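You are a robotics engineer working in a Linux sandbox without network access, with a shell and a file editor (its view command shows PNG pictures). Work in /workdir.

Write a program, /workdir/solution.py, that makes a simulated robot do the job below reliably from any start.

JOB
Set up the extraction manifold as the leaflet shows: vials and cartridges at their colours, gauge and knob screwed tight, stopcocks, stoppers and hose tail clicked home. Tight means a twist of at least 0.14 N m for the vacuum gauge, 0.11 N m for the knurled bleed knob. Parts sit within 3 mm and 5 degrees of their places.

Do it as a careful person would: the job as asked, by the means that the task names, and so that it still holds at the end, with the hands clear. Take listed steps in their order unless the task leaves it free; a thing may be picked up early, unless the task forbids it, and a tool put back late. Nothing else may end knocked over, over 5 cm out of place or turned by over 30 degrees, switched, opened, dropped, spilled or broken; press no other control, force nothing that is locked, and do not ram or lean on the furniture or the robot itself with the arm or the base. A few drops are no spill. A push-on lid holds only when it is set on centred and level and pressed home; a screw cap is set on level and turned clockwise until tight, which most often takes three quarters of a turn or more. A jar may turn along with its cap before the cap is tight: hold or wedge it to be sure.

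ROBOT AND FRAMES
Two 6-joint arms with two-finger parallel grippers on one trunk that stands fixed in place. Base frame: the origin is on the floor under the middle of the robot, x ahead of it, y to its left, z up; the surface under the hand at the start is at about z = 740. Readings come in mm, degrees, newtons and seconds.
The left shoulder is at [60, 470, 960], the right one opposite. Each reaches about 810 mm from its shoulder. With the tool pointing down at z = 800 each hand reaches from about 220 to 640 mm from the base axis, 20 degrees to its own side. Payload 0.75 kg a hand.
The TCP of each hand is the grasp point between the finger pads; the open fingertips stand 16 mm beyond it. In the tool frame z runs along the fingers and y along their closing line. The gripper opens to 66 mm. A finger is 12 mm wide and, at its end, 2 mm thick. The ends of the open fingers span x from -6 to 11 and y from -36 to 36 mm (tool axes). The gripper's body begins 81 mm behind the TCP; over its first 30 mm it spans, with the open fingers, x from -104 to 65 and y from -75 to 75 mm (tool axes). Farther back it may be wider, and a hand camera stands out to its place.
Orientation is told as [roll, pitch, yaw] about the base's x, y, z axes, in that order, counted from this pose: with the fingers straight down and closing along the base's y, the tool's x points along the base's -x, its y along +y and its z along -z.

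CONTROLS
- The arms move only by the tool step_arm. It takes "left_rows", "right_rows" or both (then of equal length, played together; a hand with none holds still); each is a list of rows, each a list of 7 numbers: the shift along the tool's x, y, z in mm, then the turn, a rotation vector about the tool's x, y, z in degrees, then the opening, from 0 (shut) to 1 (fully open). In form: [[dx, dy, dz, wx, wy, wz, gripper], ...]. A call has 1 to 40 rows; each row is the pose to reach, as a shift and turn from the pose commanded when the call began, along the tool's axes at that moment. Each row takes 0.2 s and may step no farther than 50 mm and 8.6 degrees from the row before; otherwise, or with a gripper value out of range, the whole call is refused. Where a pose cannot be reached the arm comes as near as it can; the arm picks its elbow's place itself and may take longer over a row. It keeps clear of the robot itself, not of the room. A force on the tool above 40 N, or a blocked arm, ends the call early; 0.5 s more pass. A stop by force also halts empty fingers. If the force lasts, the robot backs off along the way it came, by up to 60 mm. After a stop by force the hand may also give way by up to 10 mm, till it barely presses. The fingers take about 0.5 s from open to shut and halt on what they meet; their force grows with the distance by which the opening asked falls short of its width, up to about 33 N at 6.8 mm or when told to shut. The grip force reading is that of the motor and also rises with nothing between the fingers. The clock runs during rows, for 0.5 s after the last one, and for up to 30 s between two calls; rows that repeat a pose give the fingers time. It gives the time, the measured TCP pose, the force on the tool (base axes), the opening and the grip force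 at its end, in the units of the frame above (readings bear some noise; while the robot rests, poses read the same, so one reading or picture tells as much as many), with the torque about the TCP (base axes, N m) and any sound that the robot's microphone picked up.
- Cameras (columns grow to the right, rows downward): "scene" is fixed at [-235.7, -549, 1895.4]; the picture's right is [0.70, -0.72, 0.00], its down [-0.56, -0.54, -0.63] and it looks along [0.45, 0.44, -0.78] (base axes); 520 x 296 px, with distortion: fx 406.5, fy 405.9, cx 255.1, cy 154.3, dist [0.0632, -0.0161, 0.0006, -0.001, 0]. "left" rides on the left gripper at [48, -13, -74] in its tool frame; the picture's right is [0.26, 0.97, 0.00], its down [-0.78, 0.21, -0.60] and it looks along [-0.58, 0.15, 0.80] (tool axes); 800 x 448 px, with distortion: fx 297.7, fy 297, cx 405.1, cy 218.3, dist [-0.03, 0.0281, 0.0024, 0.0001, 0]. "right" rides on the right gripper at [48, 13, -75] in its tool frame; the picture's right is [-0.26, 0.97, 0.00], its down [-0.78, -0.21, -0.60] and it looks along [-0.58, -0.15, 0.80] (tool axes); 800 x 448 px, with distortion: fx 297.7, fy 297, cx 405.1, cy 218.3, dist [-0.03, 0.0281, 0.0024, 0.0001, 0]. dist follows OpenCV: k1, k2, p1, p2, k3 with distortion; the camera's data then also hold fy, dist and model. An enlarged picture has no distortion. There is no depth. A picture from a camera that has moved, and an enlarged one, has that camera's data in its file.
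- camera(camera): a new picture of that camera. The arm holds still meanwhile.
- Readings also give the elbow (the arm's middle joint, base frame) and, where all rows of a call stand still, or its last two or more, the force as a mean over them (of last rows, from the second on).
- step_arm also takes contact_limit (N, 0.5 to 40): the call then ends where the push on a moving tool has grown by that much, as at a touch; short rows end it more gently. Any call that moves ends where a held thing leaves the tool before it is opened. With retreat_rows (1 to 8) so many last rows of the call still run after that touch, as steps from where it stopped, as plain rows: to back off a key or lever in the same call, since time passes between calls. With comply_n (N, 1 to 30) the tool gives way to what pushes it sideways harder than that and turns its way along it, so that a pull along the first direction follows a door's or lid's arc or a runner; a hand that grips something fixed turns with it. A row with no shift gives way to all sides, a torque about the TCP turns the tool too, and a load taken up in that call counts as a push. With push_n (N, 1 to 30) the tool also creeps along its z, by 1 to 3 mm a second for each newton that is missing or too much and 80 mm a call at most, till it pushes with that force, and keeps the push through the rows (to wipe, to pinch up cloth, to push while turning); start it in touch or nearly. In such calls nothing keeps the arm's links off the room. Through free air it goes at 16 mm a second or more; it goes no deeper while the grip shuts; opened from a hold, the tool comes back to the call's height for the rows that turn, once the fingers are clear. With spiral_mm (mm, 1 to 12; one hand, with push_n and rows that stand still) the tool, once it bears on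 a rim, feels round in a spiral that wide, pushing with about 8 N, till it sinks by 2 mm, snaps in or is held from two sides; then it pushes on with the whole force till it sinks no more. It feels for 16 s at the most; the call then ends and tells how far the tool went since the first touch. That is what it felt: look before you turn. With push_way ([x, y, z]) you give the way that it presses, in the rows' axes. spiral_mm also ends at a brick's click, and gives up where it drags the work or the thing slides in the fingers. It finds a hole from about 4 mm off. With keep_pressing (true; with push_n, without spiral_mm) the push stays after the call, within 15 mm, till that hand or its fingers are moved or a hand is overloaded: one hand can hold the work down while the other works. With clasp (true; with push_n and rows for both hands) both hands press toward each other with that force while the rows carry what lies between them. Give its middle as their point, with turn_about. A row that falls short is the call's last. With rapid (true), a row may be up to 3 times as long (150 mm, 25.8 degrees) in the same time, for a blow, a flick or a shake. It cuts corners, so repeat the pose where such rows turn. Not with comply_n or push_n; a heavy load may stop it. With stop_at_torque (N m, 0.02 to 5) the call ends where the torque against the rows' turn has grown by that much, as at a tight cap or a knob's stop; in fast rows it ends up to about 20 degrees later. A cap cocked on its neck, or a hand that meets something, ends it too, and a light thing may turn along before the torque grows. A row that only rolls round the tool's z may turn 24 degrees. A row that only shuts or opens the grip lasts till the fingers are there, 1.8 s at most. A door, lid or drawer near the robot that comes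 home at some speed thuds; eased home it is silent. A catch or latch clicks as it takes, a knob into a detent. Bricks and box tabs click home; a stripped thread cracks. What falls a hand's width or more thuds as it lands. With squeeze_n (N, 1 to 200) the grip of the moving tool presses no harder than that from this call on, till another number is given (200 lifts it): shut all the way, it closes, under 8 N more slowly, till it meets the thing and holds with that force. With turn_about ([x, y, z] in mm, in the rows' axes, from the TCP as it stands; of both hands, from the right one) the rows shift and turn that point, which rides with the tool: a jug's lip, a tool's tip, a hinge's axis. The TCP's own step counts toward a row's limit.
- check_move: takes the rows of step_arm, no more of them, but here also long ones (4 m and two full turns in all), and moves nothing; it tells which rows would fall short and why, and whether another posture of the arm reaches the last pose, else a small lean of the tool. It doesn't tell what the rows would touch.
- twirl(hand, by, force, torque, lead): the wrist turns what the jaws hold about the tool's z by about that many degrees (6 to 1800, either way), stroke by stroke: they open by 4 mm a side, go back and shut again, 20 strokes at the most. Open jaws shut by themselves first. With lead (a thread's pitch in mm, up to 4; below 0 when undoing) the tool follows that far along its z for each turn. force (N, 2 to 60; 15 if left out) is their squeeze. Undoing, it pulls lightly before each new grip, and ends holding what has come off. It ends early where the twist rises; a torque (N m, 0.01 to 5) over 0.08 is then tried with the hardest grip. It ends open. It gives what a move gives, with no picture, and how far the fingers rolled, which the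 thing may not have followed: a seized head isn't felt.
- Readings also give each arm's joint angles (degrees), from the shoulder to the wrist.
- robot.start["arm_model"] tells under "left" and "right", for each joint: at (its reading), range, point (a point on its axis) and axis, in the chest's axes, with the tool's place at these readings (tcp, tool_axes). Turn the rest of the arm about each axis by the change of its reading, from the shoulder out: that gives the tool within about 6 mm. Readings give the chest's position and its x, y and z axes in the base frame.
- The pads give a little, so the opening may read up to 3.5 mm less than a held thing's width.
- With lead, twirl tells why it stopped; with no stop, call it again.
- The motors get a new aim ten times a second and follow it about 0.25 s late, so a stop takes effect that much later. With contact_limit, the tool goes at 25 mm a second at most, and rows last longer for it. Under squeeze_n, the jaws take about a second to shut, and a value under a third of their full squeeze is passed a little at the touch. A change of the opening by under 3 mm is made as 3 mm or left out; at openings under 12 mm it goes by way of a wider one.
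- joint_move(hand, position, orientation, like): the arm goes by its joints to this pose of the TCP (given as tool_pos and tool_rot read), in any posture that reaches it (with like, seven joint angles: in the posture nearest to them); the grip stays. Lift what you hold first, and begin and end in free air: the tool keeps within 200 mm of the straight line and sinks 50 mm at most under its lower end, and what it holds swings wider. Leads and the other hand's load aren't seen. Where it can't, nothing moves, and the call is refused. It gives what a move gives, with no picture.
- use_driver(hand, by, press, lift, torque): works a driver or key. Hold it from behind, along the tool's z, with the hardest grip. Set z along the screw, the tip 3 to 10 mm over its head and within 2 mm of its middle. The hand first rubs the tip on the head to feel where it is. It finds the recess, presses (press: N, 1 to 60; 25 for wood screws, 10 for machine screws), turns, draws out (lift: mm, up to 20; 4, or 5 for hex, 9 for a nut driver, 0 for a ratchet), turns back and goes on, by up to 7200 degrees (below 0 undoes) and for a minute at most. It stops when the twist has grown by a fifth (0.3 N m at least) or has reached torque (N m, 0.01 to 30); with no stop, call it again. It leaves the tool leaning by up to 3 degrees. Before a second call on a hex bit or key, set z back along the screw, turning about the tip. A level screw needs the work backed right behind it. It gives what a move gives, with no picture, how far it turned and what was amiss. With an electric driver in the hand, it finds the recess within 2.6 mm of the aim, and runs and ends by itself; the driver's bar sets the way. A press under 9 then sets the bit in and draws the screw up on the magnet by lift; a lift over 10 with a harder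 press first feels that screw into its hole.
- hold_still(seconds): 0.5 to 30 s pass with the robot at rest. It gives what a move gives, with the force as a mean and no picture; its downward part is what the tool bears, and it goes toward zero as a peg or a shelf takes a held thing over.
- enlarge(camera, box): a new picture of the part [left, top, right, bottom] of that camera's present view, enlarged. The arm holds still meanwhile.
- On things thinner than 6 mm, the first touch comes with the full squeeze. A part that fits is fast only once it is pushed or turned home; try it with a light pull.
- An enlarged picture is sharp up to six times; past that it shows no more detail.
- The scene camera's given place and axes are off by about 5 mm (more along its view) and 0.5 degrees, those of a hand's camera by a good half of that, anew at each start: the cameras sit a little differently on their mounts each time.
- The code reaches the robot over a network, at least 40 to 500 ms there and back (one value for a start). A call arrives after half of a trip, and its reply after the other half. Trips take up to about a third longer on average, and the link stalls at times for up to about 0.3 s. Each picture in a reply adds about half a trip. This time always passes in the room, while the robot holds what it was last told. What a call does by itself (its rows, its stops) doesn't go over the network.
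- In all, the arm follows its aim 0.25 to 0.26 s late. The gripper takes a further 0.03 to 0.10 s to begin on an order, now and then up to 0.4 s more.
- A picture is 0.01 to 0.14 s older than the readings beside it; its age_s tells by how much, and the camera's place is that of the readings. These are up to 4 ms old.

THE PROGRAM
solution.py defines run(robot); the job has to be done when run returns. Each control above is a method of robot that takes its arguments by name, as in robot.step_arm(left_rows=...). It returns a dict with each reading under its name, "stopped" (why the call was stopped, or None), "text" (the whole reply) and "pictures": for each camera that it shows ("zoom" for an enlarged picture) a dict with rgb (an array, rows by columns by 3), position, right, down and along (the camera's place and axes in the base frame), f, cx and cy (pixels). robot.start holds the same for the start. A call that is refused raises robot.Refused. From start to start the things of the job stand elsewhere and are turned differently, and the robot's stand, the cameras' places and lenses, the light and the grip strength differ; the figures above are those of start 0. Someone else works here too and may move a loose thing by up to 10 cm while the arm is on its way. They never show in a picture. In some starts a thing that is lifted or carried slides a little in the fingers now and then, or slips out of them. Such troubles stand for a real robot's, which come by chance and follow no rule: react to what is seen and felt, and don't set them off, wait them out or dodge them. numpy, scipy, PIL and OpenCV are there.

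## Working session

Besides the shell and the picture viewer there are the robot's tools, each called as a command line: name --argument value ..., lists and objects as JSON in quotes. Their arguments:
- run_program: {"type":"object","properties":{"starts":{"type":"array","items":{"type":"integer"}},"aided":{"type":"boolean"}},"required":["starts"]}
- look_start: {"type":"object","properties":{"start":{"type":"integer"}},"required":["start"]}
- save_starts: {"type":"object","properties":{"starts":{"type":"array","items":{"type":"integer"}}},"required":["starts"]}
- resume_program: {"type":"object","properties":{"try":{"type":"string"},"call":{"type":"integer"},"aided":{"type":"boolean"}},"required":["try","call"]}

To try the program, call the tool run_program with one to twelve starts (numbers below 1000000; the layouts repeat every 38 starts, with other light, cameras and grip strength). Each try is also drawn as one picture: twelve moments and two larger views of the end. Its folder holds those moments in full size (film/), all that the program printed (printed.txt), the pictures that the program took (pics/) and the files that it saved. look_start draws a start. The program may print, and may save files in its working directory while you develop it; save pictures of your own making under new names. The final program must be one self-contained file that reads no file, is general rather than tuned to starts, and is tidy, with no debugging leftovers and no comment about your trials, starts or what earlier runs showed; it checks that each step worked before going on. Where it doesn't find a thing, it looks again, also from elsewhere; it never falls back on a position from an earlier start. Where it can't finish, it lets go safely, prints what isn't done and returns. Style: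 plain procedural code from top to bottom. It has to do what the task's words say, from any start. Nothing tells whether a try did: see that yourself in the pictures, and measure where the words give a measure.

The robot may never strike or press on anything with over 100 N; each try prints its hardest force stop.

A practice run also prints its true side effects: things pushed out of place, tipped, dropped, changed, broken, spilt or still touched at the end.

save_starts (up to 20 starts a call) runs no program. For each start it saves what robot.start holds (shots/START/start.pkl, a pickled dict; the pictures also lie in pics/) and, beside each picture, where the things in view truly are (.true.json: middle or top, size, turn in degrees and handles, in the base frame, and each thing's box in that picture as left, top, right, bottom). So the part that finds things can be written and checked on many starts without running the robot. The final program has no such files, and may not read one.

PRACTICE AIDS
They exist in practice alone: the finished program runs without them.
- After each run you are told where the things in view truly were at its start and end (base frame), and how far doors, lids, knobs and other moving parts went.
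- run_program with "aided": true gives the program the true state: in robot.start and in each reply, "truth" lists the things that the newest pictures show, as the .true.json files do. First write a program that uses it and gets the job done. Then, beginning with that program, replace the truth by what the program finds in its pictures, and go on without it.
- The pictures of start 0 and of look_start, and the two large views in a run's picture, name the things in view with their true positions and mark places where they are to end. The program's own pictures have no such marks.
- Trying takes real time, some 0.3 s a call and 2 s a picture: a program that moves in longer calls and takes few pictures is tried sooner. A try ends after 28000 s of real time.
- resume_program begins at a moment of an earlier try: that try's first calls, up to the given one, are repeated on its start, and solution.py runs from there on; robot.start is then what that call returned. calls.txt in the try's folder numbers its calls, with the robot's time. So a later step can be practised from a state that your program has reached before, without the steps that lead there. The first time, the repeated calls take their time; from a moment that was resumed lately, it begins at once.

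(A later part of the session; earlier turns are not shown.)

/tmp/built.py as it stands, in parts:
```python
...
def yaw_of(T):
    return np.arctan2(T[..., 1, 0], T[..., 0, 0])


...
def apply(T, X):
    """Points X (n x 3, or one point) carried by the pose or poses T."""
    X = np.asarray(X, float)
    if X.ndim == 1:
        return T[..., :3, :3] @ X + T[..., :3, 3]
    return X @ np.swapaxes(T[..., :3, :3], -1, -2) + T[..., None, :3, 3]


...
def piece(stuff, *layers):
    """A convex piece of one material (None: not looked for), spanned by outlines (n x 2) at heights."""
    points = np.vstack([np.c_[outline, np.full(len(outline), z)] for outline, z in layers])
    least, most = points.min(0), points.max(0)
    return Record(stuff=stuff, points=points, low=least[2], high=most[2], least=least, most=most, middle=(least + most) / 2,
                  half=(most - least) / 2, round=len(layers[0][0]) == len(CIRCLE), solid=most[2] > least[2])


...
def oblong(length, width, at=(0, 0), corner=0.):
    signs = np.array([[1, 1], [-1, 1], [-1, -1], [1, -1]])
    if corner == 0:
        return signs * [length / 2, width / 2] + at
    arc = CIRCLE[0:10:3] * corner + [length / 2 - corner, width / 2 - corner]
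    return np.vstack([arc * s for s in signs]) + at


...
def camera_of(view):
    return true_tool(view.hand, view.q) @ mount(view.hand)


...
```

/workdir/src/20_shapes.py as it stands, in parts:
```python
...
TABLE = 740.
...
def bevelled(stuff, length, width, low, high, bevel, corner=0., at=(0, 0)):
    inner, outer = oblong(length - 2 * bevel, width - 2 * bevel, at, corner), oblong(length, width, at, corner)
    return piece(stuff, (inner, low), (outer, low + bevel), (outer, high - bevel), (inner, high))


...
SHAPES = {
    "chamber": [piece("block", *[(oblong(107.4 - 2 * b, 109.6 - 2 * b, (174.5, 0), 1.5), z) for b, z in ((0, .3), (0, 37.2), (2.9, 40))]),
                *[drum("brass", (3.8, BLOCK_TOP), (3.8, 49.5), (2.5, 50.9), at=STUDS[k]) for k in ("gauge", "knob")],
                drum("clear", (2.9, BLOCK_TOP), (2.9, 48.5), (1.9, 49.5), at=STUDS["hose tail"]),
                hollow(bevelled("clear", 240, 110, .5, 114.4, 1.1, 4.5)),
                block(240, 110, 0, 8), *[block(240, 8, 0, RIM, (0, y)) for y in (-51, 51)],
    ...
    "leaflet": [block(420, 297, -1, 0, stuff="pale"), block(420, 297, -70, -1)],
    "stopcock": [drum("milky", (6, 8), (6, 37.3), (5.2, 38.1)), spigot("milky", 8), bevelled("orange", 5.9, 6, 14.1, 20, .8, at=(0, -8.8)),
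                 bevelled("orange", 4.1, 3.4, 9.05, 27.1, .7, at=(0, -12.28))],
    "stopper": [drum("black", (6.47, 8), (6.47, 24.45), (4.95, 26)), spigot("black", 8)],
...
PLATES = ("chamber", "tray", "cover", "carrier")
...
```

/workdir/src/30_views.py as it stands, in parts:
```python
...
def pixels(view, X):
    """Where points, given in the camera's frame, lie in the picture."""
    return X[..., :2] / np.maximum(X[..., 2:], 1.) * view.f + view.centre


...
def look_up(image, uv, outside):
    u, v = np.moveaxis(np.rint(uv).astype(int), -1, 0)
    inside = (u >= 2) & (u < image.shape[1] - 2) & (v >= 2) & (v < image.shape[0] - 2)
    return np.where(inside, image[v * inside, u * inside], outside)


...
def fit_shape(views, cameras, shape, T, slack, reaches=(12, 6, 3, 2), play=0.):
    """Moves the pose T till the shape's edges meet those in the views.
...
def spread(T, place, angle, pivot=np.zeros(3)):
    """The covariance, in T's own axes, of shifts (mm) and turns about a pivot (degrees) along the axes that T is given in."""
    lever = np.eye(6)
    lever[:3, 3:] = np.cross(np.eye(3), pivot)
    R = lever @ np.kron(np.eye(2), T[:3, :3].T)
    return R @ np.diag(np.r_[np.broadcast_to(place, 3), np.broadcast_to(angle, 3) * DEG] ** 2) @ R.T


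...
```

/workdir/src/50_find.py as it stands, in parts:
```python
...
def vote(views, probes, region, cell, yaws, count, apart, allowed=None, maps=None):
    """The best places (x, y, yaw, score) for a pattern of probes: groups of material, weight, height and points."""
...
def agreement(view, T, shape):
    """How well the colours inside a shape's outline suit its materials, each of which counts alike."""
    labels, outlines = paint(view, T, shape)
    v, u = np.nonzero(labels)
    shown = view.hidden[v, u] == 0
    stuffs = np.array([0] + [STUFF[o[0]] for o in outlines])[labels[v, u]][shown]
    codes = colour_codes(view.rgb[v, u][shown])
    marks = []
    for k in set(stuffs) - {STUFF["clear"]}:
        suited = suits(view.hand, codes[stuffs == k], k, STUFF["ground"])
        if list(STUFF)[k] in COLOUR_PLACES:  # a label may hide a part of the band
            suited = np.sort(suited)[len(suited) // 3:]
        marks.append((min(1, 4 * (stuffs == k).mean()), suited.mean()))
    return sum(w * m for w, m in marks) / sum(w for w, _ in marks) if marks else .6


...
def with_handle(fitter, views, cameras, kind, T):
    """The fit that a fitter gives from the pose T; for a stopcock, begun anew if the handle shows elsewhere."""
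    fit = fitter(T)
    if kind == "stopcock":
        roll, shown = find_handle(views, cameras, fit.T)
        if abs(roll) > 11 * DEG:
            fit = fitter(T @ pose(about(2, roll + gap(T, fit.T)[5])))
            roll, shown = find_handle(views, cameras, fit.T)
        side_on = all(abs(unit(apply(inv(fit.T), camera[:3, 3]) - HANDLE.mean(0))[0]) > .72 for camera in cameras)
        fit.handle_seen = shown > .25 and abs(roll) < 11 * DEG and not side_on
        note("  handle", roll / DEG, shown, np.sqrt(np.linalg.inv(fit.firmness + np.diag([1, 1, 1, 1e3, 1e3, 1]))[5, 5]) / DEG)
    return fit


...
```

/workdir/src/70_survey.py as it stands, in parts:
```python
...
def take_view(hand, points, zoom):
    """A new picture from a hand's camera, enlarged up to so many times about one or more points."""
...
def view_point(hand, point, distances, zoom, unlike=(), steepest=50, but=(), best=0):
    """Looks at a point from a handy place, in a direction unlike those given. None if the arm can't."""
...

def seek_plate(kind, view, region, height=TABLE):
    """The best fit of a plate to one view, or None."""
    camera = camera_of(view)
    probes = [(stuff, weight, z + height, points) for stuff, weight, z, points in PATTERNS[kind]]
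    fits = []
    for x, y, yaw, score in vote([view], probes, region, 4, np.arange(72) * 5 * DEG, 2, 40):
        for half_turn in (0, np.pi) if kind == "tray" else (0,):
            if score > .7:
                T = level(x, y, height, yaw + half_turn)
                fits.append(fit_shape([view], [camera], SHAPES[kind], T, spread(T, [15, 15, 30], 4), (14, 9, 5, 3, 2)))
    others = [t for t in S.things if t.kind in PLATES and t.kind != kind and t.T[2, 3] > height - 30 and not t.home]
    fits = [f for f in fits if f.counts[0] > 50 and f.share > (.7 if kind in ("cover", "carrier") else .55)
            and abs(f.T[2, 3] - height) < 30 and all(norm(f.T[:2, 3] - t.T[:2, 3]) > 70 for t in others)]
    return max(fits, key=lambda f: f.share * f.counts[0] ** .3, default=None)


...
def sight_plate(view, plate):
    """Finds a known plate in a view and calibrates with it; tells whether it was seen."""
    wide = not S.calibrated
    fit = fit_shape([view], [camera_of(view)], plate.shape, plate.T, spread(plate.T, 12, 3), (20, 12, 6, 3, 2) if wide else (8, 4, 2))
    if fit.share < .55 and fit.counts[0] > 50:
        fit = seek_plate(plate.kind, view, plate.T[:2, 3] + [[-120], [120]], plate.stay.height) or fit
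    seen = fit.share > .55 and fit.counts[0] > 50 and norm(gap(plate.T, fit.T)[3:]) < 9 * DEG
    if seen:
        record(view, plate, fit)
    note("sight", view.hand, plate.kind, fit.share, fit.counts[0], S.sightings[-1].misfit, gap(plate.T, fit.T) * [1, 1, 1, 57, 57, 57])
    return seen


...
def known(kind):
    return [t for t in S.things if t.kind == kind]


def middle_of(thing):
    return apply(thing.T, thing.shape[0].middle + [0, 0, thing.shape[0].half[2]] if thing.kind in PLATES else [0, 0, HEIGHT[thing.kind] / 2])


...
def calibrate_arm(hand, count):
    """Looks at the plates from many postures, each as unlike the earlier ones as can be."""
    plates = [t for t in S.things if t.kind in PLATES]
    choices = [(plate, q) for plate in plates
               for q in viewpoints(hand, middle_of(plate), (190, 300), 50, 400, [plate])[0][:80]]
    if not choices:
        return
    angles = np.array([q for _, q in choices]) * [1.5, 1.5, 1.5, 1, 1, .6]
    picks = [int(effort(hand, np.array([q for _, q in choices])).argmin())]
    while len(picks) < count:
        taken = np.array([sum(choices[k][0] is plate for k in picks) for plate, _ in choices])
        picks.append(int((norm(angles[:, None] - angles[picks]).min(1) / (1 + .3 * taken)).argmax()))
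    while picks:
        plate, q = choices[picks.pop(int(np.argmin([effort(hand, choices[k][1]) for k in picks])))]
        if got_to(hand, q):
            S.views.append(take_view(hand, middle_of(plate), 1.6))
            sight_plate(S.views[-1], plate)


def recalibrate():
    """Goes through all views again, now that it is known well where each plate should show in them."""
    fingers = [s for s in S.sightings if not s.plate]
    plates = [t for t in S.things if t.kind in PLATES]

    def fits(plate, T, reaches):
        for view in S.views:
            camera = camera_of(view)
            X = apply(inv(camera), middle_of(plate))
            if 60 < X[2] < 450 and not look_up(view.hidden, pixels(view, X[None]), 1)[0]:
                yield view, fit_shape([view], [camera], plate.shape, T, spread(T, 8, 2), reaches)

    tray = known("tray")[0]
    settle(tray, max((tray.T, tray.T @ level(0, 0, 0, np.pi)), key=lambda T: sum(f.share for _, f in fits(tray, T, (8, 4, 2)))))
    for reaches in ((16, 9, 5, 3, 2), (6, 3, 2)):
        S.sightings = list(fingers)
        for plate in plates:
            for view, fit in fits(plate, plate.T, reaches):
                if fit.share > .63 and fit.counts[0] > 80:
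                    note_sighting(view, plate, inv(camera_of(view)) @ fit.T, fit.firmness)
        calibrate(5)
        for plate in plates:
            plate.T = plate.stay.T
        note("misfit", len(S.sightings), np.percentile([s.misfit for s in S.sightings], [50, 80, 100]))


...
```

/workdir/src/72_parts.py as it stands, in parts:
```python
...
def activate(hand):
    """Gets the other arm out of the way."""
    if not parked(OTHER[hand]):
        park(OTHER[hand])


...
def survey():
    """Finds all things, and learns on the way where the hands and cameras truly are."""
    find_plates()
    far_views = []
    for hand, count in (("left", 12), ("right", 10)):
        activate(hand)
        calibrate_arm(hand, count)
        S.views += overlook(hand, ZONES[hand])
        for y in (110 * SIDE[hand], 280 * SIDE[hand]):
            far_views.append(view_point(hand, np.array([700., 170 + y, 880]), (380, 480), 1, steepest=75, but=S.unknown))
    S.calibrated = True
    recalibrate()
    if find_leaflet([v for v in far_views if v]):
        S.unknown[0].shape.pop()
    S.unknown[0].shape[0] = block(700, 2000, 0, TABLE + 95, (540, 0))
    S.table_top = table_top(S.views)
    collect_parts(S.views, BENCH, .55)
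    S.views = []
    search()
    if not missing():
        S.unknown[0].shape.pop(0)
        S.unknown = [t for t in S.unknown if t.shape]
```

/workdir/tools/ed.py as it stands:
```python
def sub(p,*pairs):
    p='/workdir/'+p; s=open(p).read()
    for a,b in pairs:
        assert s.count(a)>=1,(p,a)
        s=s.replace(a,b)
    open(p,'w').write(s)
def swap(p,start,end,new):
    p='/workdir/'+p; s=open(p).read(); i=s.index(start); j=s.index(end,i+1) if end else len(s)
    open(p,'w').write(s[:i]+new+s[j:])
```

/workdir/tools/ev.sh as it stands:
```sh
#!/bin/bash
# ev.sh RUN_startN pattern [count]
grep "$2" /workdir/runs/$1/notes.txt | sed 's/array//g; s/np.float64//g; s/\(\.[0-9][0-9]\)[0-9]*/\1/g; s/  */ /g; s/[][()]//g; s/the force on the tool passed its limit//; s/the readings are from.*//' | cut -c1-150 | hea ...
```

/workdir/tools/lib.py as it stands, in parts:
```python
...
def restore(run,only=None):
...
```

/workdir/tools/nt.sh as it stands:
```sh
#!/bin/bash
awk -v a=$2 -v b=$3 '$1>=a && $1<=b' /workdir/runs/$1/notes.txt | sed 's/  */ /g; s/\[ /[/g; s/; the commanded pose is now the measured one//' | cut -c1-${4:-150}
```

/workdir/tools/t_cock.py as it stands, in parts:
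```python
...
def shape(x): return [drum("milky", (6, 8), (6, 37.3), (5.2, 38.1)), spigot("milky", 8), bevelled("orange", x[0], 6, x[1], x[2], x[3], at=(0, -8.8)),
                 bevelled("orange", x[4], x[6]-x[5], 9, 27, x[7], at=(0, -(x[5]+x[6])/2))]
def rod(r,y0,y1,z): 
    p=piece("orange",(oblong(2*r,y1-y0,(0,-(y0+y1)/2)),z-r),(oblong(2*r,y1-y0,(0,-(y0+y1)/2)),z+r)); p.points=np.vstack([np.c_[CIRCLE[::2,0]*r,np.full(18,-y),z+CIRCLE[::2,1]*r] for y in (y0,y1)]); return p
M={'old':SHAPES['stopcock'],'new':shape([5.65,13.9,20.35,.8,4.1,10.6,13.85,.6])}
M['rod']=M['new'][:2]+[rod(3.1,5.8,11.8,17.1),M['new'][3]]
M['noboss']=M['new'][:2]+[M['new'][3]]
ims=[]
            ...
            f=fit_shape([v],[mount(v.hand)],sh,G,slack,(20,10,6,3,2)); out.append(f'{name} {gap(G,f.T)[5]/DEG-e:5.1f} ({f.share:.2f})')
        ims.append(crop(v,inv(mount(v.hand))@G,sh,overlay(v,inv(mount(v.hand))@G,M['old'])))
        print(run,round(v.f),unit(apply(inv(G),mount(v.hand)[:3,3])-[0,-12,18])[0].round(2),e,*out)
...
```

View /workdir/v/m.png

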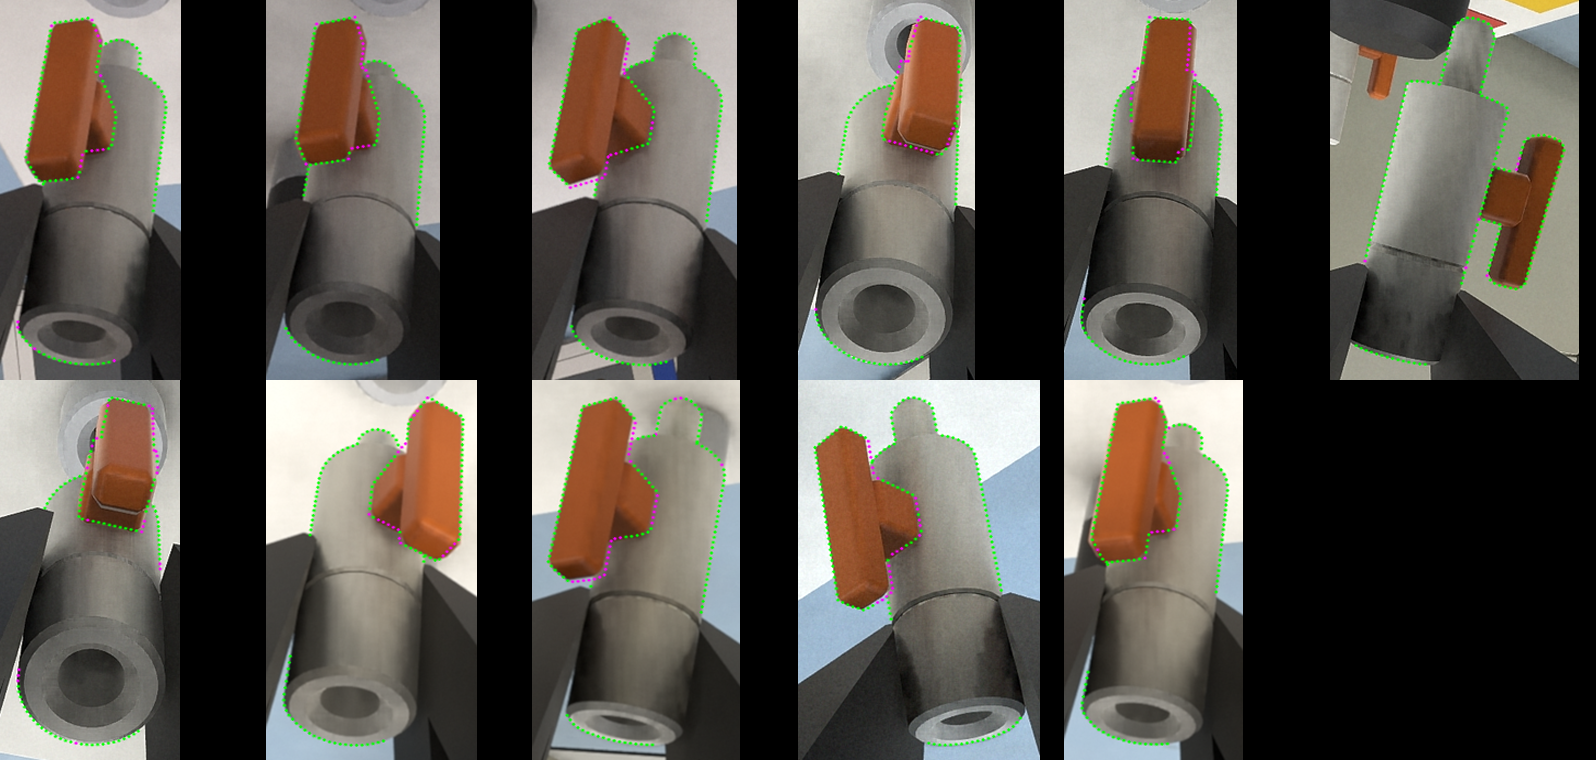

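```bash
cd /workdir && python - <<'EOF'
import sys; sys.path.insert(0,'tools')
from ed import *
sub('tools/t_cock.py',("""M['rod']=M['new'][:2]+[rod(3.1,5.8,11.8,17.1),M['new'][3]]
M['noboss']=M['new'][:2]+[M['new'][3]]""","""def rb(l,w,lo,hi,b,y): 
    return piece("orange",(oblong(l-2*b,w-2*b,(0,y)),lo),(oblong(l,w,(0,y),b),lo+b),(oblong(l,w,(0,y),b),hi-b),(oblong(l-2*b,w-2*b,(0,y)),hi))
M={'a':shape([5.65,13.9,20.35,.8,4,11,14,.6])}
M['b']=M['a'][:2]+[rb(6,6,14,20,1,-9),rb(4,3,9,27,.7,-12.5)]
M['c']=M['a'][:2]+[rb(6,6,14,20,1,-9),rb(4.2,3.2,9,27,.9,-12.4)]
M['d']=M['a'][:2]+[rb(6.2,6.2,13.9,20.3,1.2,-9),rb(4.4,3.4,9,27,1.2,-12.3)]"""),("M['old'])))","M['c'])))"))
EOF
python tools/t_cock.py
```

```text
027_start9 859 -0.33 0 a   0.6 (0.82) b   1.7 (0.76) c   1.4 (0.74) d   1.8 (0.74)
027_start9 926 -0.25 0 a   0.2 (0.87) b   1.3 (0.82) c   0.9 (0.79) d   0.6 (0.79)
027_start9 913 -0.52 2 a  -1.9 (0.90) b  -0.1 (0.73) c  -0.2 (0.75) d   0.3 (0.73)
027_start10 979 0.11 0 a  -0.3 (0.89) b  -1.0 (0.83) c  -0.7 (0.83) d  -0.8 (0.82)
027_start10 888 -0.05 -1 a   0.3 (0.88) b   0.3 (0.89) c   1.1 (0.87) d   1.8 (0.81)
027_start10 745 0.89 -4 a   3.7 (0.82) b   6.9 (0.81) c   7.3 (0.81) d   8.0 (0.80)
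027_start10 1045 0.08 1 a  -0.4 (0.85) b  -0.8 (0.77) c  -0.9 (0.78) d  -0.9 (0.77)
027_start11 789 0.34 -1 a   0.4 (0.84) b  -0.9 (0.76) c  -0.4 (0.71) d  -1.5 (0.72)
027_start11 730 -0.55 2 a  -1.7 (0.91) b  -0.4 (0.70) c  -0.2 (0.71) d  -0.3 (0.62)
027_start11 859 -0.58 2 a  -1.8 (0.93) b  -0.1 (0.74) c  -0.1 (0.76) d   0.5 (0.73)
027_start11 707 -0.31 2 a  -1.6 (0.81) b  -0.5 (0.74) c  -0.5 (0.74) d  -0.2 (0.73)
```

```bash
cd /workdir && python - <<'EOF'
import sys; sys.path.insert(0,'tools')
from ed import *
sub('src/20_shapes.py',('bevelled("orange", 5.9, 6, 14.1, 20, .8, at=(0, -8.8))','bevelled("orange", 5.65, 6, 13.9, 20.35, .8, at=(0, -8.8))'),('bevelled("orange", 4.1, 3.4, 9.05, 27.1, .7, at=(0, -12.28))','bevelled("orange", 4.1, 3.25, 9, 27, .6, at=(0, -12.23))'))
sub('src/50_find.py',("> .72 for camera in cameras","> .66 for camera in cameras"))
sub('src/70_survey.py',('''def seek_plate(kind, view, region, height=TABLE):
    """The best fit of a plate to one view, or None."""''','''def seek_plate(kind, view, region, height=TABLE, heading=None):
    """The best fit of a plate to one view, or None; with a heading, the plate is known to be turned about so."""'''),
('''    for x, y, yaw, score in vote([view], probes, region, 4, np.arange(72) * 5 * DEG, 2, 40):
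        for half_turn in (0, np.pi) if kind == "tray" else (0,):''','''    yaws = np.arange(72) * 5 * DEG if heading is None else heading + np.arange(-4, 5) * 2 * DEG
    for x, y, yaw, score in vote([view], probes, region, 4, yaws, 2, 40):
        for half_turn in (0, np.pi) if kind == "tray" and heading is None else (0,):'''),
('''plate.T[:2, 3] + [[-120], [120]], plate.stay.height) or fit''','''plate.T[:2, 3] + [[-120], [120]], plate.stay.height, yaw_of(plate.T)) or fit'''),
('''def recalibrate():''','''def link_arms():
    """Has each hand look at a plate on the other's side, till both have often enough seen the same."""
    for hand, kind in 2 * (3 * [("right", "chamber")] + 3 * [("left", "tray")]):
        counts = [[sum(s.plate is plate and s.hand == h and s.misfit < 8 for s in S.sightings) for h in HANDS] for plate in S.things]
        if np.min(counts, 1).sum() >= 4:
            return
        plate = known(kind)[0]
        activate(hand)
        view = view_point(hand, middle_of(plate), (240, 400), 1.25, [v.sight for v in S.views[-2:]], 60, [plate])
        if view:
            S.views.append(view)
            sight_plate(view, plate)


def recalibrate():'''),
('''            S.views.append(take_view(hand, middle_of(plate), 1.6))
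''','''            S.views.append(take_view(hand, middle_of(plate), 1.6))
'''))
sub('src/72_parts.py',('''    S.calibrated = True
    recalibrate()
''','''    link_arms()
    S.calibrated = True
    recalibrate()
    link_arms()
'''))
sub('src/70_survey.py',("[v.sight for v in S.views[-2:]], 60","[camera_of(v)[:3, 2] for v in S.views[-2:]], 60"))
EOF
cat > tools/t_link.py <<'EOF'
import sys; sys.path.insert(0,'/workdir/tools')
from lib import *
D,V=restore('027_start4',range(0,45)); st=pickle.load(open('/workdir/runs/W_start4/log.pkl','rb'))['state']
S.__dict__.update(st); S.calibrated=False
for t in S.things: t.shape=SHAPES[t.kind]
S.things=[t for t in S.things if t.kind in PLATES]
for n,kind in ((20,'tray'),(33,'chamber'),(32,'chamber')):
    sight_plate(V[n],known(kind)[0]); print([S.errors[h][0]/DEG for h in HANDS],known('chamber')[0].T[:3,3],known('cover')[0].T[:3,3])
for v in V[:45]:
    for k in ('tray','chamber'):
        p=known(k)[0]; X=apply(inv(camera_of(v)),middle_of(p))
        if (v.hand,k) in (('left','tray'),('right','chamber')) and X[2]>60 and not look_up(v.hidden,pixels(v,X[None]),1)[0]:
            f=fit_shape([v],[camera_of(v)],p.shape,p.T,spread(p.T,8,2),(16,9,5,3,2)); print(v.n,v.hand,k,X[2].round(),f.share.round(2),f.counts,gap(p.T,f.T)[:3])
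EOF
python tools/t_link.py
```

```text
0 sight left tray 0.57 254 22.50 [-17.65  31.6   12.72  -0.44   5.82   2.77]
[np.float64(-1.2949503065102546), np.float64(0.6155688574861571)] [462.68 118.72 740.35] [642.83 548.32 739.17]
0 sight right chamber 0.82 97 1.30 [ 0.6   1.36 -0.89 -0.1  -0.2   0.18]
[np.float64(-1.3738293757013573), np.float64(0.5345643278072616)] [462.16 118.18 740.25] [642.91 547.51 739.14]
0 sight right chamber 0.73 62 8.12 [ 3.44 -3.58 -1.87 -0.85 -1.09 -0.68]
[np.float64(-1.3775366817836512), np.float64(0.5348113831117011)] [462.14 118.2  740.18] [642.92 547.48 739.13]
20 left tray 251.0 0.61 [265] [-0.49 -0.76  6.15]
27 left tray 787.0 0.47 [144] [-4.3   1.76  0.82]
28 left tray 665.0 0.5 [161] [-3.46  1.59  3.07]
42 right chamber 684.0 0.79 [115] [-0.83 -0.33 -0.05]
```

```bash
cd /workdir && tools/ev.sh 027_start10 'seen hose\|refit hose\|!!.*hose\|plan hose\|closed\|grip hose' 44 | grep -v "no grip hose"; cat src/75_grips.py
```

```text
299 seen hose tail leaning 0.81 280. 76. 747. 98
344 seen hose tail leaning 0.69 281. 76. 746. 99
344 !! no grip for the hose tail
357 seen hose tail leaning 0.72 280. 75. 746. 100
357 !! no grip for the hose tail
368 seen hose tail leaning 0.69 281. 77. 747. 97
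368 plan hose tail left tilt 90 height 27.00 grip 7.02 take 10.97 total 24.44 direct inf 'leaning', 441., 107., 750.
382 refit hose tail 0.91 0.91 166  0.01 0.23 -0.44 -0.03 -1.72 0.43  -1. -0. -0.09 748.58
393 closed 8.00 of 10 20.70
394 closed 8.00 of 10 20.00
396 grip hose tail 0 0.82 108 -3.19 0.03 0.16  1.24 -0.92 0.2 
404 grip hose tail 0 0.92 112 -0.05 -0.09 -0.57  0.39 0.86 -0.17
415 refit hose tail 0.82 0.82 166  0.39 -1.95 -0.43  0.85 -1.2 0.03  -0.99 0. -0.1 749.18
423 seen hose tail leaning 0.85 423. 101. 747. 97
423 plan hose tail left tilt -50 height 7.25 grip 2.18 take 4.86 total 8.39 direct 8.39 False
431 refit hose tail 0.42 0.72 135  1.69 0.96 -0.12 -0.02 -1.73 0.15  -1. 0.02 -0.08 748.77
431 !! the hose tail is not where it was
440 seen hose tail leaning 0.75 424. 101. 746. 102
440 plan hose tail left tilt 70 height 3.50 grip 2.25 take 4.64 total 16.31 direct inf 'leaning', 545., 85., 750.
456 refit hose tail 0.86 0.86 160 -1.41 -0.11 -0.45 -0.39 -1.58 -0.03  -0.98 -0.01 -0.18 749.61
463 closed 14.40 of 16 7.40
464 closed 14.10 of 16 28.30
467 grip hose tail 0 0.89 121 -0.62 -0.08 0.3  -0.69 -3.31 -0.74
470 grip hose tail 0 0.91 122 -0.37 -0.04 0.74 -0.79 -2.08 -0.31
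480 refit hose tail 0.89 0.89 155 -0.03 0.77 0.04  0.39 -0.04 0.3   -0.99 -0. -0.12 749.66
489 seen hose tail lying 0.56 527. 85. 748. 89
489 plan hose tail left tilt 90 height 7.25 grip 2.02 take 3.84 total 17.28 direct inf 'leaning', 490., 23., 750.
500 refit hose tail 0.47 0.47 140  2.54 -0.02 0.17 -1.65 0.29 -0.14  -1. -0.01 0.01 748.18
511 closed 8.00 of 16 18.10
511 !! the fingers missed the hose tail
523 seen hose tail lying 0.69 528. 87. 748. 95
523 plan hose tail left tilt -50 height 7.25 grip 2.18 take 4.61 total 8.14 direct 8.14 False
530 refit hose tail 0.43 0.75 143 -0.69 0.46 0.16 -1.78 -0.36 0.15  -1. 0.01 -0.08 749.66
530 !! the hose tail is not where it was
538 seen hose tail lying 0.84 527. 87. 748. 96
538 plan hose tail left tilt -50 height 7.25 grip 2.18 take 6.63 total 10.16 direct 10.16 False
545 refit hose tail 0.43 0.74 138  0.1 0.44 -0.08 -0.73 -1.23 0.17  -1. 0.04 -0.08 749.51
545 !! the hose tail is not where it was
554 seen hose tail lying 0.81 527. 87. 748. 97


# ------------------------------------------------------------------ choosing grips

# Where each thing can be held: a round piece's radius, and its lower and upper end.
HOLDS = {"carrier": [(9, 58, 94)], "cover": [(11.9, 40, 61.5)], "vial": [(14.1, 50, 92)], "cartridge": [(11.1, 22, 78)],
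         "stopcock": [(6, 8, 37.5)], "stopper": [(6.5, 8, 24.5)], "hose tail": [(8, .5, 14), (5, 20, 38)],
         "knob": [(12.9, 12.5, 23), (8.9, 0, 12)], "gauge": [(22, 15.6, 36), (8, 0, 15.6)]}
AZIMUTHS = pose(about(2, np.arange(24) * 15 * DEG))
SET_DOWN = {"vial": ["upright", "lying"], "cartridge": ["lying"], "stopcock": ["lying"], "stopper": ["lying"],
            "gauge": ["upright", "lying"], "knob": ["upright", "lying"], "hose tail": ["upright", "leaning"]}
KEYED = ("stopcock", "cover", "carrier")
FINGERTIP, PAD_MIDDLE = 16.5, 1.8
CLOSED_BLADE = np.array([(x, z) for z in np.arange(FINGERTIP, -40, -2.5)
                         for x in np.linspace(-2.7 - .34 * (FINGERTIP - z), 7.2 + .2 * (FINGERTIP - z), 5 + int((FINGERTIP - z) / 6))])


def pad_length(G, low, high):
    """How long a stretch of a piece's axis lies between the pads when the thing has the pose G in the tool's frame."""
    x, _, z = apply(G, np.arange(low + .25, high, .5)[:, None] * EZ).T
    return .5 * ((z < FINGERTIP - .5) & (z > -12) & (x > -2.7 - .2 * (FINGERTIP - z)) & (x < 7.2 + .15 * (FINGERTIP - z))).sum()


def grips_for(kind):
    """The ways to hold a kind of thing: its poses in the tool's frame, by grip and azimuth, with their costs."""
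    name = family(kind)
    if name in S.grips:
        return S.grips[name]
    found = []
    for radius, low, high in HOLDS[name]:
        wider = Record(T=np.eye(4), shape=[p for p in SHAPES[kind] if p.solid and abs(p.points[:, :2]).max() > radius + .6])
        sweep = [side * (radius + wider_by) for side in (-1, 1) for wider_by in (.5, 3.5, 6.5)]
        balls = np.vstack([hand_balls(2 * radius + 1), *[np.insert(CLOSED_BLADE, [1, 2], [y, 0], 1) for y in sweep]])
        azimuths = AZIMUTHS if name in KEYED else AZIMUTHS[:1]
        for tilt in np.arange(-6, 7) * 10 if kind in PLATES else np.arange(-15, 19) * 10:
            alike = []
            for depth in (1.5, 4, 8, 14) if abs(tilt % 180 - 90) < 70 else (8,):
                for height in np.linspace(low + 3, high - 3, 2 + int(min(high - low, 36) / 7)):
                    G = shift(PAD_MIDDLE, 0, FINGERTIP - depth) @ pose(about(1, np.pi + tilt * DEG)) @ shift(0, 0, -height)
                    length = pad_length(G, low, high)
                    palm = apply(G, [[0, 0, 0], [0, 0, HEIGHT[kind]]])[:, 2].min()
                    if length >= 6 and palm > -62 and all(norm(G[:3, 3] - other[:3, 3]) > 3 for other in alike):
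                        alike.append(G)
                        room = clearance(apply(inv(G @ azimuths), balls[:, :3]), balls[:, 3], [wider] * bool(wider.shape), -1e3)
                        cost = 14 / length + 1.2 / (depth * abs(np.cos(tilt * DEG)) * .5 + depth * .5 + 1)
                        cost += (radius < HOLDS[name][0][0]) * (5 if name == "hose tail" else 1)
                        cost = np.where(room > 1.2, cost + (name == "stopcock") * np.maximum(3 - room, 0), np.inf)
                        if np.isfinite(cost).any():
                            found.append((G @ AZIMUTHS, cost + np.zeros(24), radius, tilt, height))
    S.grips[name] = Record(**dict(zip(("G", "cost", "radius", "tilt", "height"), map(np.array, zip(*found)))))
    return S.grips[name]


def opening_for(radius):
    return min(FULL_OPENING, 2 * (radius + (4 if S.cramped else 7)))


def stand_off(kind, G):
    """How far the hand must draw back from a grip to be clear of the thing."""
    ends = apply(G, [[0, 0, 0], [0, 0, HEIGHT[kind]]])[..., 2].min(-1)
    return np.clip(FINGERTIP + 12 + HOLDS[family(kind)][0][0] * np.hypot(G[..., 0, 2], G[..., 1, 2]) - ends, 32, 100)


def rate_tools(hand, T, back, opening, lift, but):
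    """Costs of tool poses T (n x 4 x 4) that the hand must reach from so far back and from above; inf where it can't."""
    cost, balls, slack = np.full(len(T), np.inf), hand_balls(opening), 1. * S.cramped
    good = np.flatnonzero((balls[:, :3] @ T[:, 2, :3].T + T[:, 2, 3] - balls[:, 3:] * 1.15).min(0) > TABLE + .2 - slack)
    good = good[leeway(backward(hand, T[good])) > 0]
    T, back = T[good], np.broadcast_to(back, len(cost))[good]
    q = joints_for(hand, np.stack([T, T @ pose(p=-back[:, None] * EZ), shift(0, 0, lift) @ T]))
    free = leeway(q).min(0)
    keep = (free > 3 * DEG) & (abs(q - q[0]).max((0, 2)) < 50 * DEG)
    good, q, free = good[keep], q[:, keep], free[keep]
    if len(good):
        fingers, body = room_at(hand, q[0], but, opening, False, True)
        keep = (fingers > -slack) & (body > 3 - slack)
        good, q, free, fingers, body = good[keep], q[:, keep], free[keep], fingers[keep], body[keep]
    if len(good):
        away = np.minimum(*[np.minimum(*room_at(hand, stop, but, opening, False, True)) for stop in q[1:]])
        stretch = np.maximum(45 * DEG - q[:, :, 2].min(0), 0) / (13 * DEG)
        cost[good] = np.where(away > 3 - 2 * slack, 3 / (fingers + 2) + 10 / (body + 1) + 8 / (abs(away) + 1) + stretch ** 2
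                              + (np.maximum(14 * DEG - free, 0) / (8 * DEG)) ** 2 + (q[0, :, 3] / 2) ** 2, np.inf)
    return cost


def rate_grips(thing, poses, hand, allowed, lift=25.):
    """Costs (pose, grip, azimuth) of a hand's having the thing at the poses, with those grips that are allowed."""
    grips = grips_for(thing.kind)
    cost = np.full((len(poses), *grips.cost.shape), np.inf)
    for radius in set(grips.radius):
        chosen = np.broadcast_to(allowed, grips.cost.shape) & (grips.radius == radius)[:, None]
        T = poses[:, None] @ inv(grips.G[chosen])
        back = np.tile(stand_off(thing.kind, grips.G[chosen]), len(poses))
        cost[:, chosen] = rate_tools(hand, T.reshape(-1, 4, 4), back, opening_for(radius), lift, [thing]).reshape(T.shape[:2])
    return cost


def staleness(thing, hand, G):
    """A cost for grips that are like those which have been tried in vain."""
    return sum(2 * np.exp(-(norm(gap(grip, G)[..., 3:]) / .4) ** 2) for tried, grip in thing.tried if tried == hand)


def place_on(plate, at, sunk, lift=25., mode=None, cost=0.):
    """A place for a thing: its pose on a plate (None: in the base frame), how deep it goes in, and from how high."""
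    return Record(plate=plate, at=at, sunk=sunk, lift=lift, mode=mode, cost=cost)


def pose_at(place):
    return place.plate.T @ place.at if place.plate else place.at


def free_holes(thing):
    """The places for a thing in those holes of the tray that are empty."""
    tray = known("tray")[0]
    holes = [place_on(tray, shift(x, y, TRAY_TOP) @ mode.T, mode.sunk, 25, mode)
             for mode in RESTS[thing.kind] if mode.sunk for x, y in TRAY_HOLES]
    others = [t for t in S.things if t.kind in RESTS and t is not thing]
    holes = [hole for hole in holes if not any(within(t, pose_at(hole)[:2, 3], 12) for t in others)]
    return sorted(holes, key=lambda hole: norm(pose_at(hole)[:3, 3] - SHOULDER["left"]))


def free_spots(thing, count):
    """Some places for a thing on bare spots of the table and the tray."""
    spots = S.random.uniform(*BENCH, (6000, 2))
    ring = spots[:, None] + np.r_[[[0, 0]], CIRCLE[::3], CIRCLE[::6] / 2] * (HEIGHT[thing.kind] / 2 + 16)
    tray = known("tray")[0]
    on_tray = within(tray, ring, -2).all(1)
    floor = np.where(on_tray, tray.T[2, 3] + TRAY_TOP, TABLE)
    level_ground = look_up(S.table_top, (spots[:, None] + CIRCLE[::4] * (HEIGHT[thing.kind] / 2 + 30) - BENCH[0]) / 4, 0).all(1)
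    X = np.concatenate([ring, np.broadcast_to(floor[:, None, None] + 5, (*ring.shape[:2], 1))], 2)
    room = clearance(X, 0, obstacles(thing), 0)
    apart = np.max([norm(spots - SHOULDER[h][:2]) for h in HANDS], 0)
    good = np.flatnonzero((on_tray | level_ground) & (room > 4))
    good = good[np.argsort(apart[good] + S.random.uniform(0, 160, len(good)))[:count]]
    modes = [m for m in RESTS[thing.kind] if m.name in SET_DOWN[family(thing.kind)]]
    return [place_on(None, level(*spots[k], floor[k], S.random.uniform(0, 2 * np.pi)) @ mode.T, 0, 25, mode,
                     (mode.name != "upright") * 2 + on_tray[k] * 1.5)
            for k in good for mode in [modes[S.random.integers(len(modes))]]]


def plan(thing, goal):
    """The next move on a thing's way to its goal; if there is none, with the fingers opened less and less room to spare."""
    for S.cramped in (False, True):
        move = best_move(thing, goal)
        if move:
            return move
    raise Trouble(f"no grip for the {thing.kind}")


def best_move(thing, goal):
    """The hand, its grip, and the place to take a thing to next."""
    grips, keyed = grips_for(thing.kind), thing.kind in KEYED
    tilt = grips.tilt[:, None]
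    setting = np.where(abs(tilt) <= 70, (tilt / 45) ** 2 + .5 * (tilt < 0), np.inf)
    blind = 2.5 * (thing.kind == "stopcock") * (apply(grips.G, [0, -12, 18])[..., 0] < 5)  # the camera can't see the handle

    def any_way_round(cost):
        return cost if keyed else cost.min(-1, keepdims=True)

    taking = {h: grips.cost + rate_grips(thing, thing.T[None], h, np.isfinite(grips.cost))[0] + staleness(thing, h, grips.G) for h in HANDS}
    placing = {h: setting + blind + any_way_round(rate_grips(thing, pose_at(goal)[None], h, np.isfinite(setting), goal.lift)[0])
               for h in HANDS}
    moves = [(cost.min(), h, cost, goal) for h in HANDS for cost in [taking[h] + placing[h]]]
    if not all(np.isfinite(list(costs.values())).any() for costs in (taking, placing)):
        note("no grip", thing.kind, np.min(list(taking.values())), np.min(list(placing.values())))
        return None

    def by_way_of(stops):
        poses = np.array([pose_at(stop) for stop in stops])
        tools = {h: rate_grips(thing, poses, h, np.isfinite(np.minimum(taking[h], placing[h])).any(1, keepdims=True)) for h in HANDS}
        for k, stop in enumerate(stops):
            for a in range(24 if keyed and stop.plate else 1):
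                there = {h: np.roll(tools[h][k], a, -1) for h in HANDS}
                onward = min(30 + norm(poses[k, :2, 3] - pose_at(goal)[:2, 3]) / 50, *[(grips.cost + placing[h] + there[h]).min() for h in HANDS])
                for h in HANDS:
                    cost = taking[h] + any_way_round(there[h]) + (setting if stop.plate else 0)
                    yield cost.min() + stop.cost + onward + 1, h, cost, Record(**{**vars(stop), "at": stop.at @ AZIMUTHS[a]})

    for worth, count in ((9, 0), (16, 20), (24, 60)) if thing.kind in RESTS else ():
        if min(m[0] for m in moves) > worth:
            stops = free_spots(thing, count) if count else free_holes(thing)[:3] + [Record(**{**vars(goal), "cost": 2})] * keyed
            moves += by_way_of(stops) if stops else []
    total, hand, cost, place = min(moves, key=lambda m: m[0])
    if not np.isfinite(total):
        return None
    k, a = np.unravel_index(cost.argmin(), cost.shape)
    note("plan", thing.kind, hand, "tilt", grips.tilt[k], "height", grips.height[k], "grip", grips.cost[k, a], "take", taking[hand][k, a], "total", total,
         "direct", min(m[0] for m in moves[:2]), place is not goal and (place.mode and place.mode.name, pose_at(place)[:3, 3].round()))
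    return Record(hand=hand, G=grips.G[k, a], radius=grips.radius[k], place=place)
```

```bash
cd /workdir && python - <<'EOF'
import sys; sys.path.insert(0,'tools')
from ed import *
sub('src/50_find.py',("""    return sum(w * m for w, m in marks) / sum(w for w, _ in marks) if marks else .6
""","""    marks.append((max(0, .8 - sum(w for w, _ in marks)), .6))
    return sum(w * m for w, m in marks) / sum(w for w, _ in marks)
"""))
EOF
tools/nt.sh 027_start11 440 470 130 | grep -v arrive; echo; tools/nt.sh 027_start11 1250 1335 130 | grep -v arrive | sed 's/ sd .*//'; sed -n 95,187p src/60_move.py
```

```text
443 grip hose tail 0 0.91 135 [0.25 -0.05 0.07] [-0.13 -0.25 -0.08]
443 plate chamber 0.87 203 [-0.38 -0.65 0.65 -0.05 0.16 -0.08] sd [0.3 0.56 0.35 0.21]
449 sink 0 [0.4 -0.3 8.02] [-15.7, 4.8, 8.0] 13.80
451 sink 0 [0.48 -0.36 7.97] [-17.0, 6.0, 12.0] 13.80
452 sink 5 [0.47 -0.21 7.75] [-15.2, 5.5, 14.4] 13.80
454 sink 10 [0.01 0.47 1.14] [-11.6, 3.3, 15.8] 13.80
456 press 14 [0.28 -0.28 -0.98] [-14.4, 3.6, 22.8] 13.80
458 press 19 [0.33 -0.22 -1.51] [-14.9, 3.5, 29.3] 13.90
459 press 23 [0.23 0.07 -1.32] [1.3, 2.8, 31.4] 13.80
460 >> 196 step_arm stopped in row 4 (left hand): the force on the tool passed its limit at 40 N (the readings are from after the 
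460 press 27 [0.25 0.05 -1.23] [-5.2, 2.0, 2.8] 13.80
466 refit hose tail 0.86 0.86 179 [-0.16 3.91 0.09] [0.33 0.03 4.87] [0. -0. 1. 779.78]
466 off hose tail [-0.07 3.91 0.1 0.28 -0.24 -85.05]
466 tamp left 0 0.39

1260 sink 0 [1.09 0.47 104.82] [-1.6, 2.2, 0.8] 17.10
1262 sink 0 [1.02 0.34 101.82] [2.1, -0.8, 4.0] 17.10
1266 grip carrier 0 0.83 376 [-0.01 -0.03 0.07] [0.04 0.01 0.01]
1266 plate chamber 0.60 16 [0. 0.99 0.45 0.01 0.04 -0.41]
1270 sink 0 [2.13 -2.29 1.41] [4.5, -2.1, 5.9] 17.10
1271 sink 5 [2.23 -2. 1.32] [2.4, -1.7, 10.9] 17.10
1273 sink 10 [2.37 -2.05 1.23] [3.6, -3.3, 17.7] 17.10
1276 sink 0 [1.64 -1.53 1.21] [-0.3, -0.8, 7.1] 17.10
1278 sink 5 [1.68 -1.53 1.13] [1.3, 0.0, 11.8] 17.10
1279 sink 10 [1.79 -1.54 1.13] [-0.1, -0.2, 17.2] 17.10
1286 sink 0 [1.44 -1.65 1.54] [3.0, -2.9, 5.0] 17.10
1288 sink 5 [1.71 -1.45 1.23] [1.3, -1.4, 11.8] 17.10
1289 sink 10 [1.7 -1.45 1.14] [0.1, 0.3, 18.3] 17.10
1294 plate carrier 0.83 307 [0.82 -1.85 1.33 -0.18 0.32 -0.2 ]
1294 plate chamber 0.88 115 [-0.54 -0.22 0.33 -0.01 0.12 0.02]
1294 off carrier [1.34 -1.63 1. -0.17 0.19 -0.22]
1294 !! the carrier does not sit in its place
1301 plate chamber 0.78 167 [-0.02 0.63 -0.19 -0.18 0.01 -0.55]
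1304 plate carrier 0.82 190 [0.02 -0.02 0.07 0.4 -0.18 0.6 ]
1304 off carrier [1.36 -1.65 1.07 0.23 0.01 0.38]
1304 plan carrier left tilt 0 height 76.00 grip 0.68 take 1.30 total 1.93 direct 1.93 False
1308 plate chamber 0.80 140 [0.27 0.46 -0.38 -0.04 -0.09 -0.15]
1311 plate carrier 0.83 315 [-0.21 -0.58 0.51 -0.11 0.26 0.14]
1319 closed 17.60 of 18 9.30
1321 closed 17.10 of 18 32.90
1324 >> 612 step_arm stopped in row 8 (left hand): the held thing left the tool
1324 !! the left hand was stopped: stopped in row 8 (left hand): the held thing left the tool
1332 plate chamber 0.68 152 [-1.72 -1.67 1.29 0.11 -0.31 0.51]
1335 plate carrier 0.83 157 [1.52 0.12 -46.96 -0.01 -0.01 -0.62]
1335 off carrier [3.13 -0.95 0.2 0.12 0.3 -0.09]
1335 plan carrier left tilt 0 height 76.00 grip 0.68 take 1.36 total 1.98 direct 1.98 False
    steps = gap(T[:-1], T[1:])
    length = np.max([norm(steps[:, :3]) / stride, norm(steps[:, 3:]) / DEG / twist, abs(np.diff(dense, axis=0)).max(1) / DEG / twist / 1.2], 0)
    way = np.r_[0, np.cumsum(length + 1e-9)]
    marks = [0.]
    while marks[-1] < way[-1]:
        marks.append(marks[-1] + min(1., .3 + .35 * (len(marks) - 1), .2 + .45 * (way[-1] - marks[-1])))
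    marks = np.array(marks[1:]) * way[-1] / marks[-1]
    return np.stack([np.interp(marks, way, dense[:, j]) for j in range(6)], 1)


def headings(start, path):
    """For each step of a path, which way each joint last had to move: -1, 0 or 1."""
    way, ways = np.zeros(6), []
    for q in path:
        moves = abs(q - start) > FRICTION / 8
        way, start = np.where(moves, np.sign(q - start), way), np.where(moves, q, start)
        ways.append(way)
    return np.array(ways)


def follow(hand, waypoints, stride=42., twist=7., dwell=2, opening=None, learn=True, relax=True, **options):
    """Takes the joints through waypoints, leading each by its lag, and leaves them at rest in the last."""
    path = in_steps(hand, np.vstack([S.q[hand], waypoints]), stride, twist)
    way = headings(S.q[hand], path)
    sag, friction = lag(hand, path)
    aims = path + sag + way * friction
    aims = np.vstack([aims] + [aims[-1]] * dwell + [path[-1] + sag[-1]] * relax)
    openings = np.where(np.arange(len(aims)) < len(path) / 2, S.opening[hand], opening or S.opening[hand])
    reply = send(hand, aims, openings, **options)
    if learn and dwell > 1 and not reply["stopped"]:
        short = np.clip(path[-1] - S.q[hand], -FRICTION, FRICTION) * (way[-1] == [[-1], [1]])
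        S.trim[hand] = np.clip(S.trim[hand] + .7 * short, -2 * FRICTION, 2 * FRICTION)
    return reply


def line_to(hand, T):
    """Waypoints that take the tool to T in a straight line."""
    way = gap(tool(hand), T)
    shares = np.linspace(0, 1, 2 + int(max(norm(way[:3]) / 12, norm(way[3:]) / (8 * DEG))))[1:]
    q = joints_for(hand, tool(hand) @ nudge(shares[:, None] * way))
    if not np.isfinite(q).all() or abs(np.diff(np.vstack([S.q[hand], q]), axis=0)).max() > 60 * DEG:
        raise Trouble(f"the {hand} arm cannot go straight there")
    return q


def glide(hand, T, stride=10., **options):
    reply = follow(hand, line_to(hand, T), stride, 4., **options)
    if reply["stopped"]:
        raise Trouble(f"the {hand} hand was stopped: {reply['stopped']}")
    return reply


def resync(hand):
    """After a stop, gives the arm an absolute aim again, where it stands in free air."""
    if not S.adrift[hand]:
        return
    S.aim[hand], S.adrift[hand] = S.q[hand] + lag(hand, S.q[hand])[0], False
    T = forward(hand, S.aim[hand])
    angles = Rotation.from_matrix(T[:3, :3] @ TOOL_DOWN).as_euler("xyz", degrees=True)
    try:
        call("joint_move", hand=hand, position=T[:3, 3].tolist(), orientation=angles.tolist(),
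             like=np.insert(S.aim[hand] / joint_signs(hand), 2, 0).tolist())
    except Trouble:
        pass


def arrive(hand, T, points, near_enough):
    """Goes to T, and corrects the joints till some points of the tool are where they should be."""
    for attempt in range(4):
        glide(hand, T, dwell=3)
        miss = apply(T, points) - apply(tool(hand), points)
        note("  arrive", miss[norm(miss * [1, 1, .4]).argmax()])
        if norm(miss * [1, 1, .4]).max() < near_enough * (1 + .25 * attempt):
            break


def bear_down(hand, T, force, point):
    """Aims the tool at T, and beyond that by as much as makes a point of it press straight down with this force."""
    q, lower = joints_for(hand, np.array([T, shift(0, 0, -1) @ T]))
    if not np.isfinite(q + lower).all():
        raise Trouble(f"the {hand} arm cannot reach there")
    sag, friction = lag(hand, q)
    aim = q + sag + np.tanh((lower - q) / (.02 * DEG)) * friction + force * GIVE * down_torque(hand, q, point)
    return send(hand, np.array([(S.aim[hand] + aim) / 2, aim, aim, aim]))


def ease(hand):
    """Lets the arm stand without pushing."""
    return send(hand, [S.q[hand] + lag(hand, S.q[hand])[0]] * 2)


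def set_fingers(hand, opening, **options):
    return send(hand, [S.aim[hand]], opening, **options)
```

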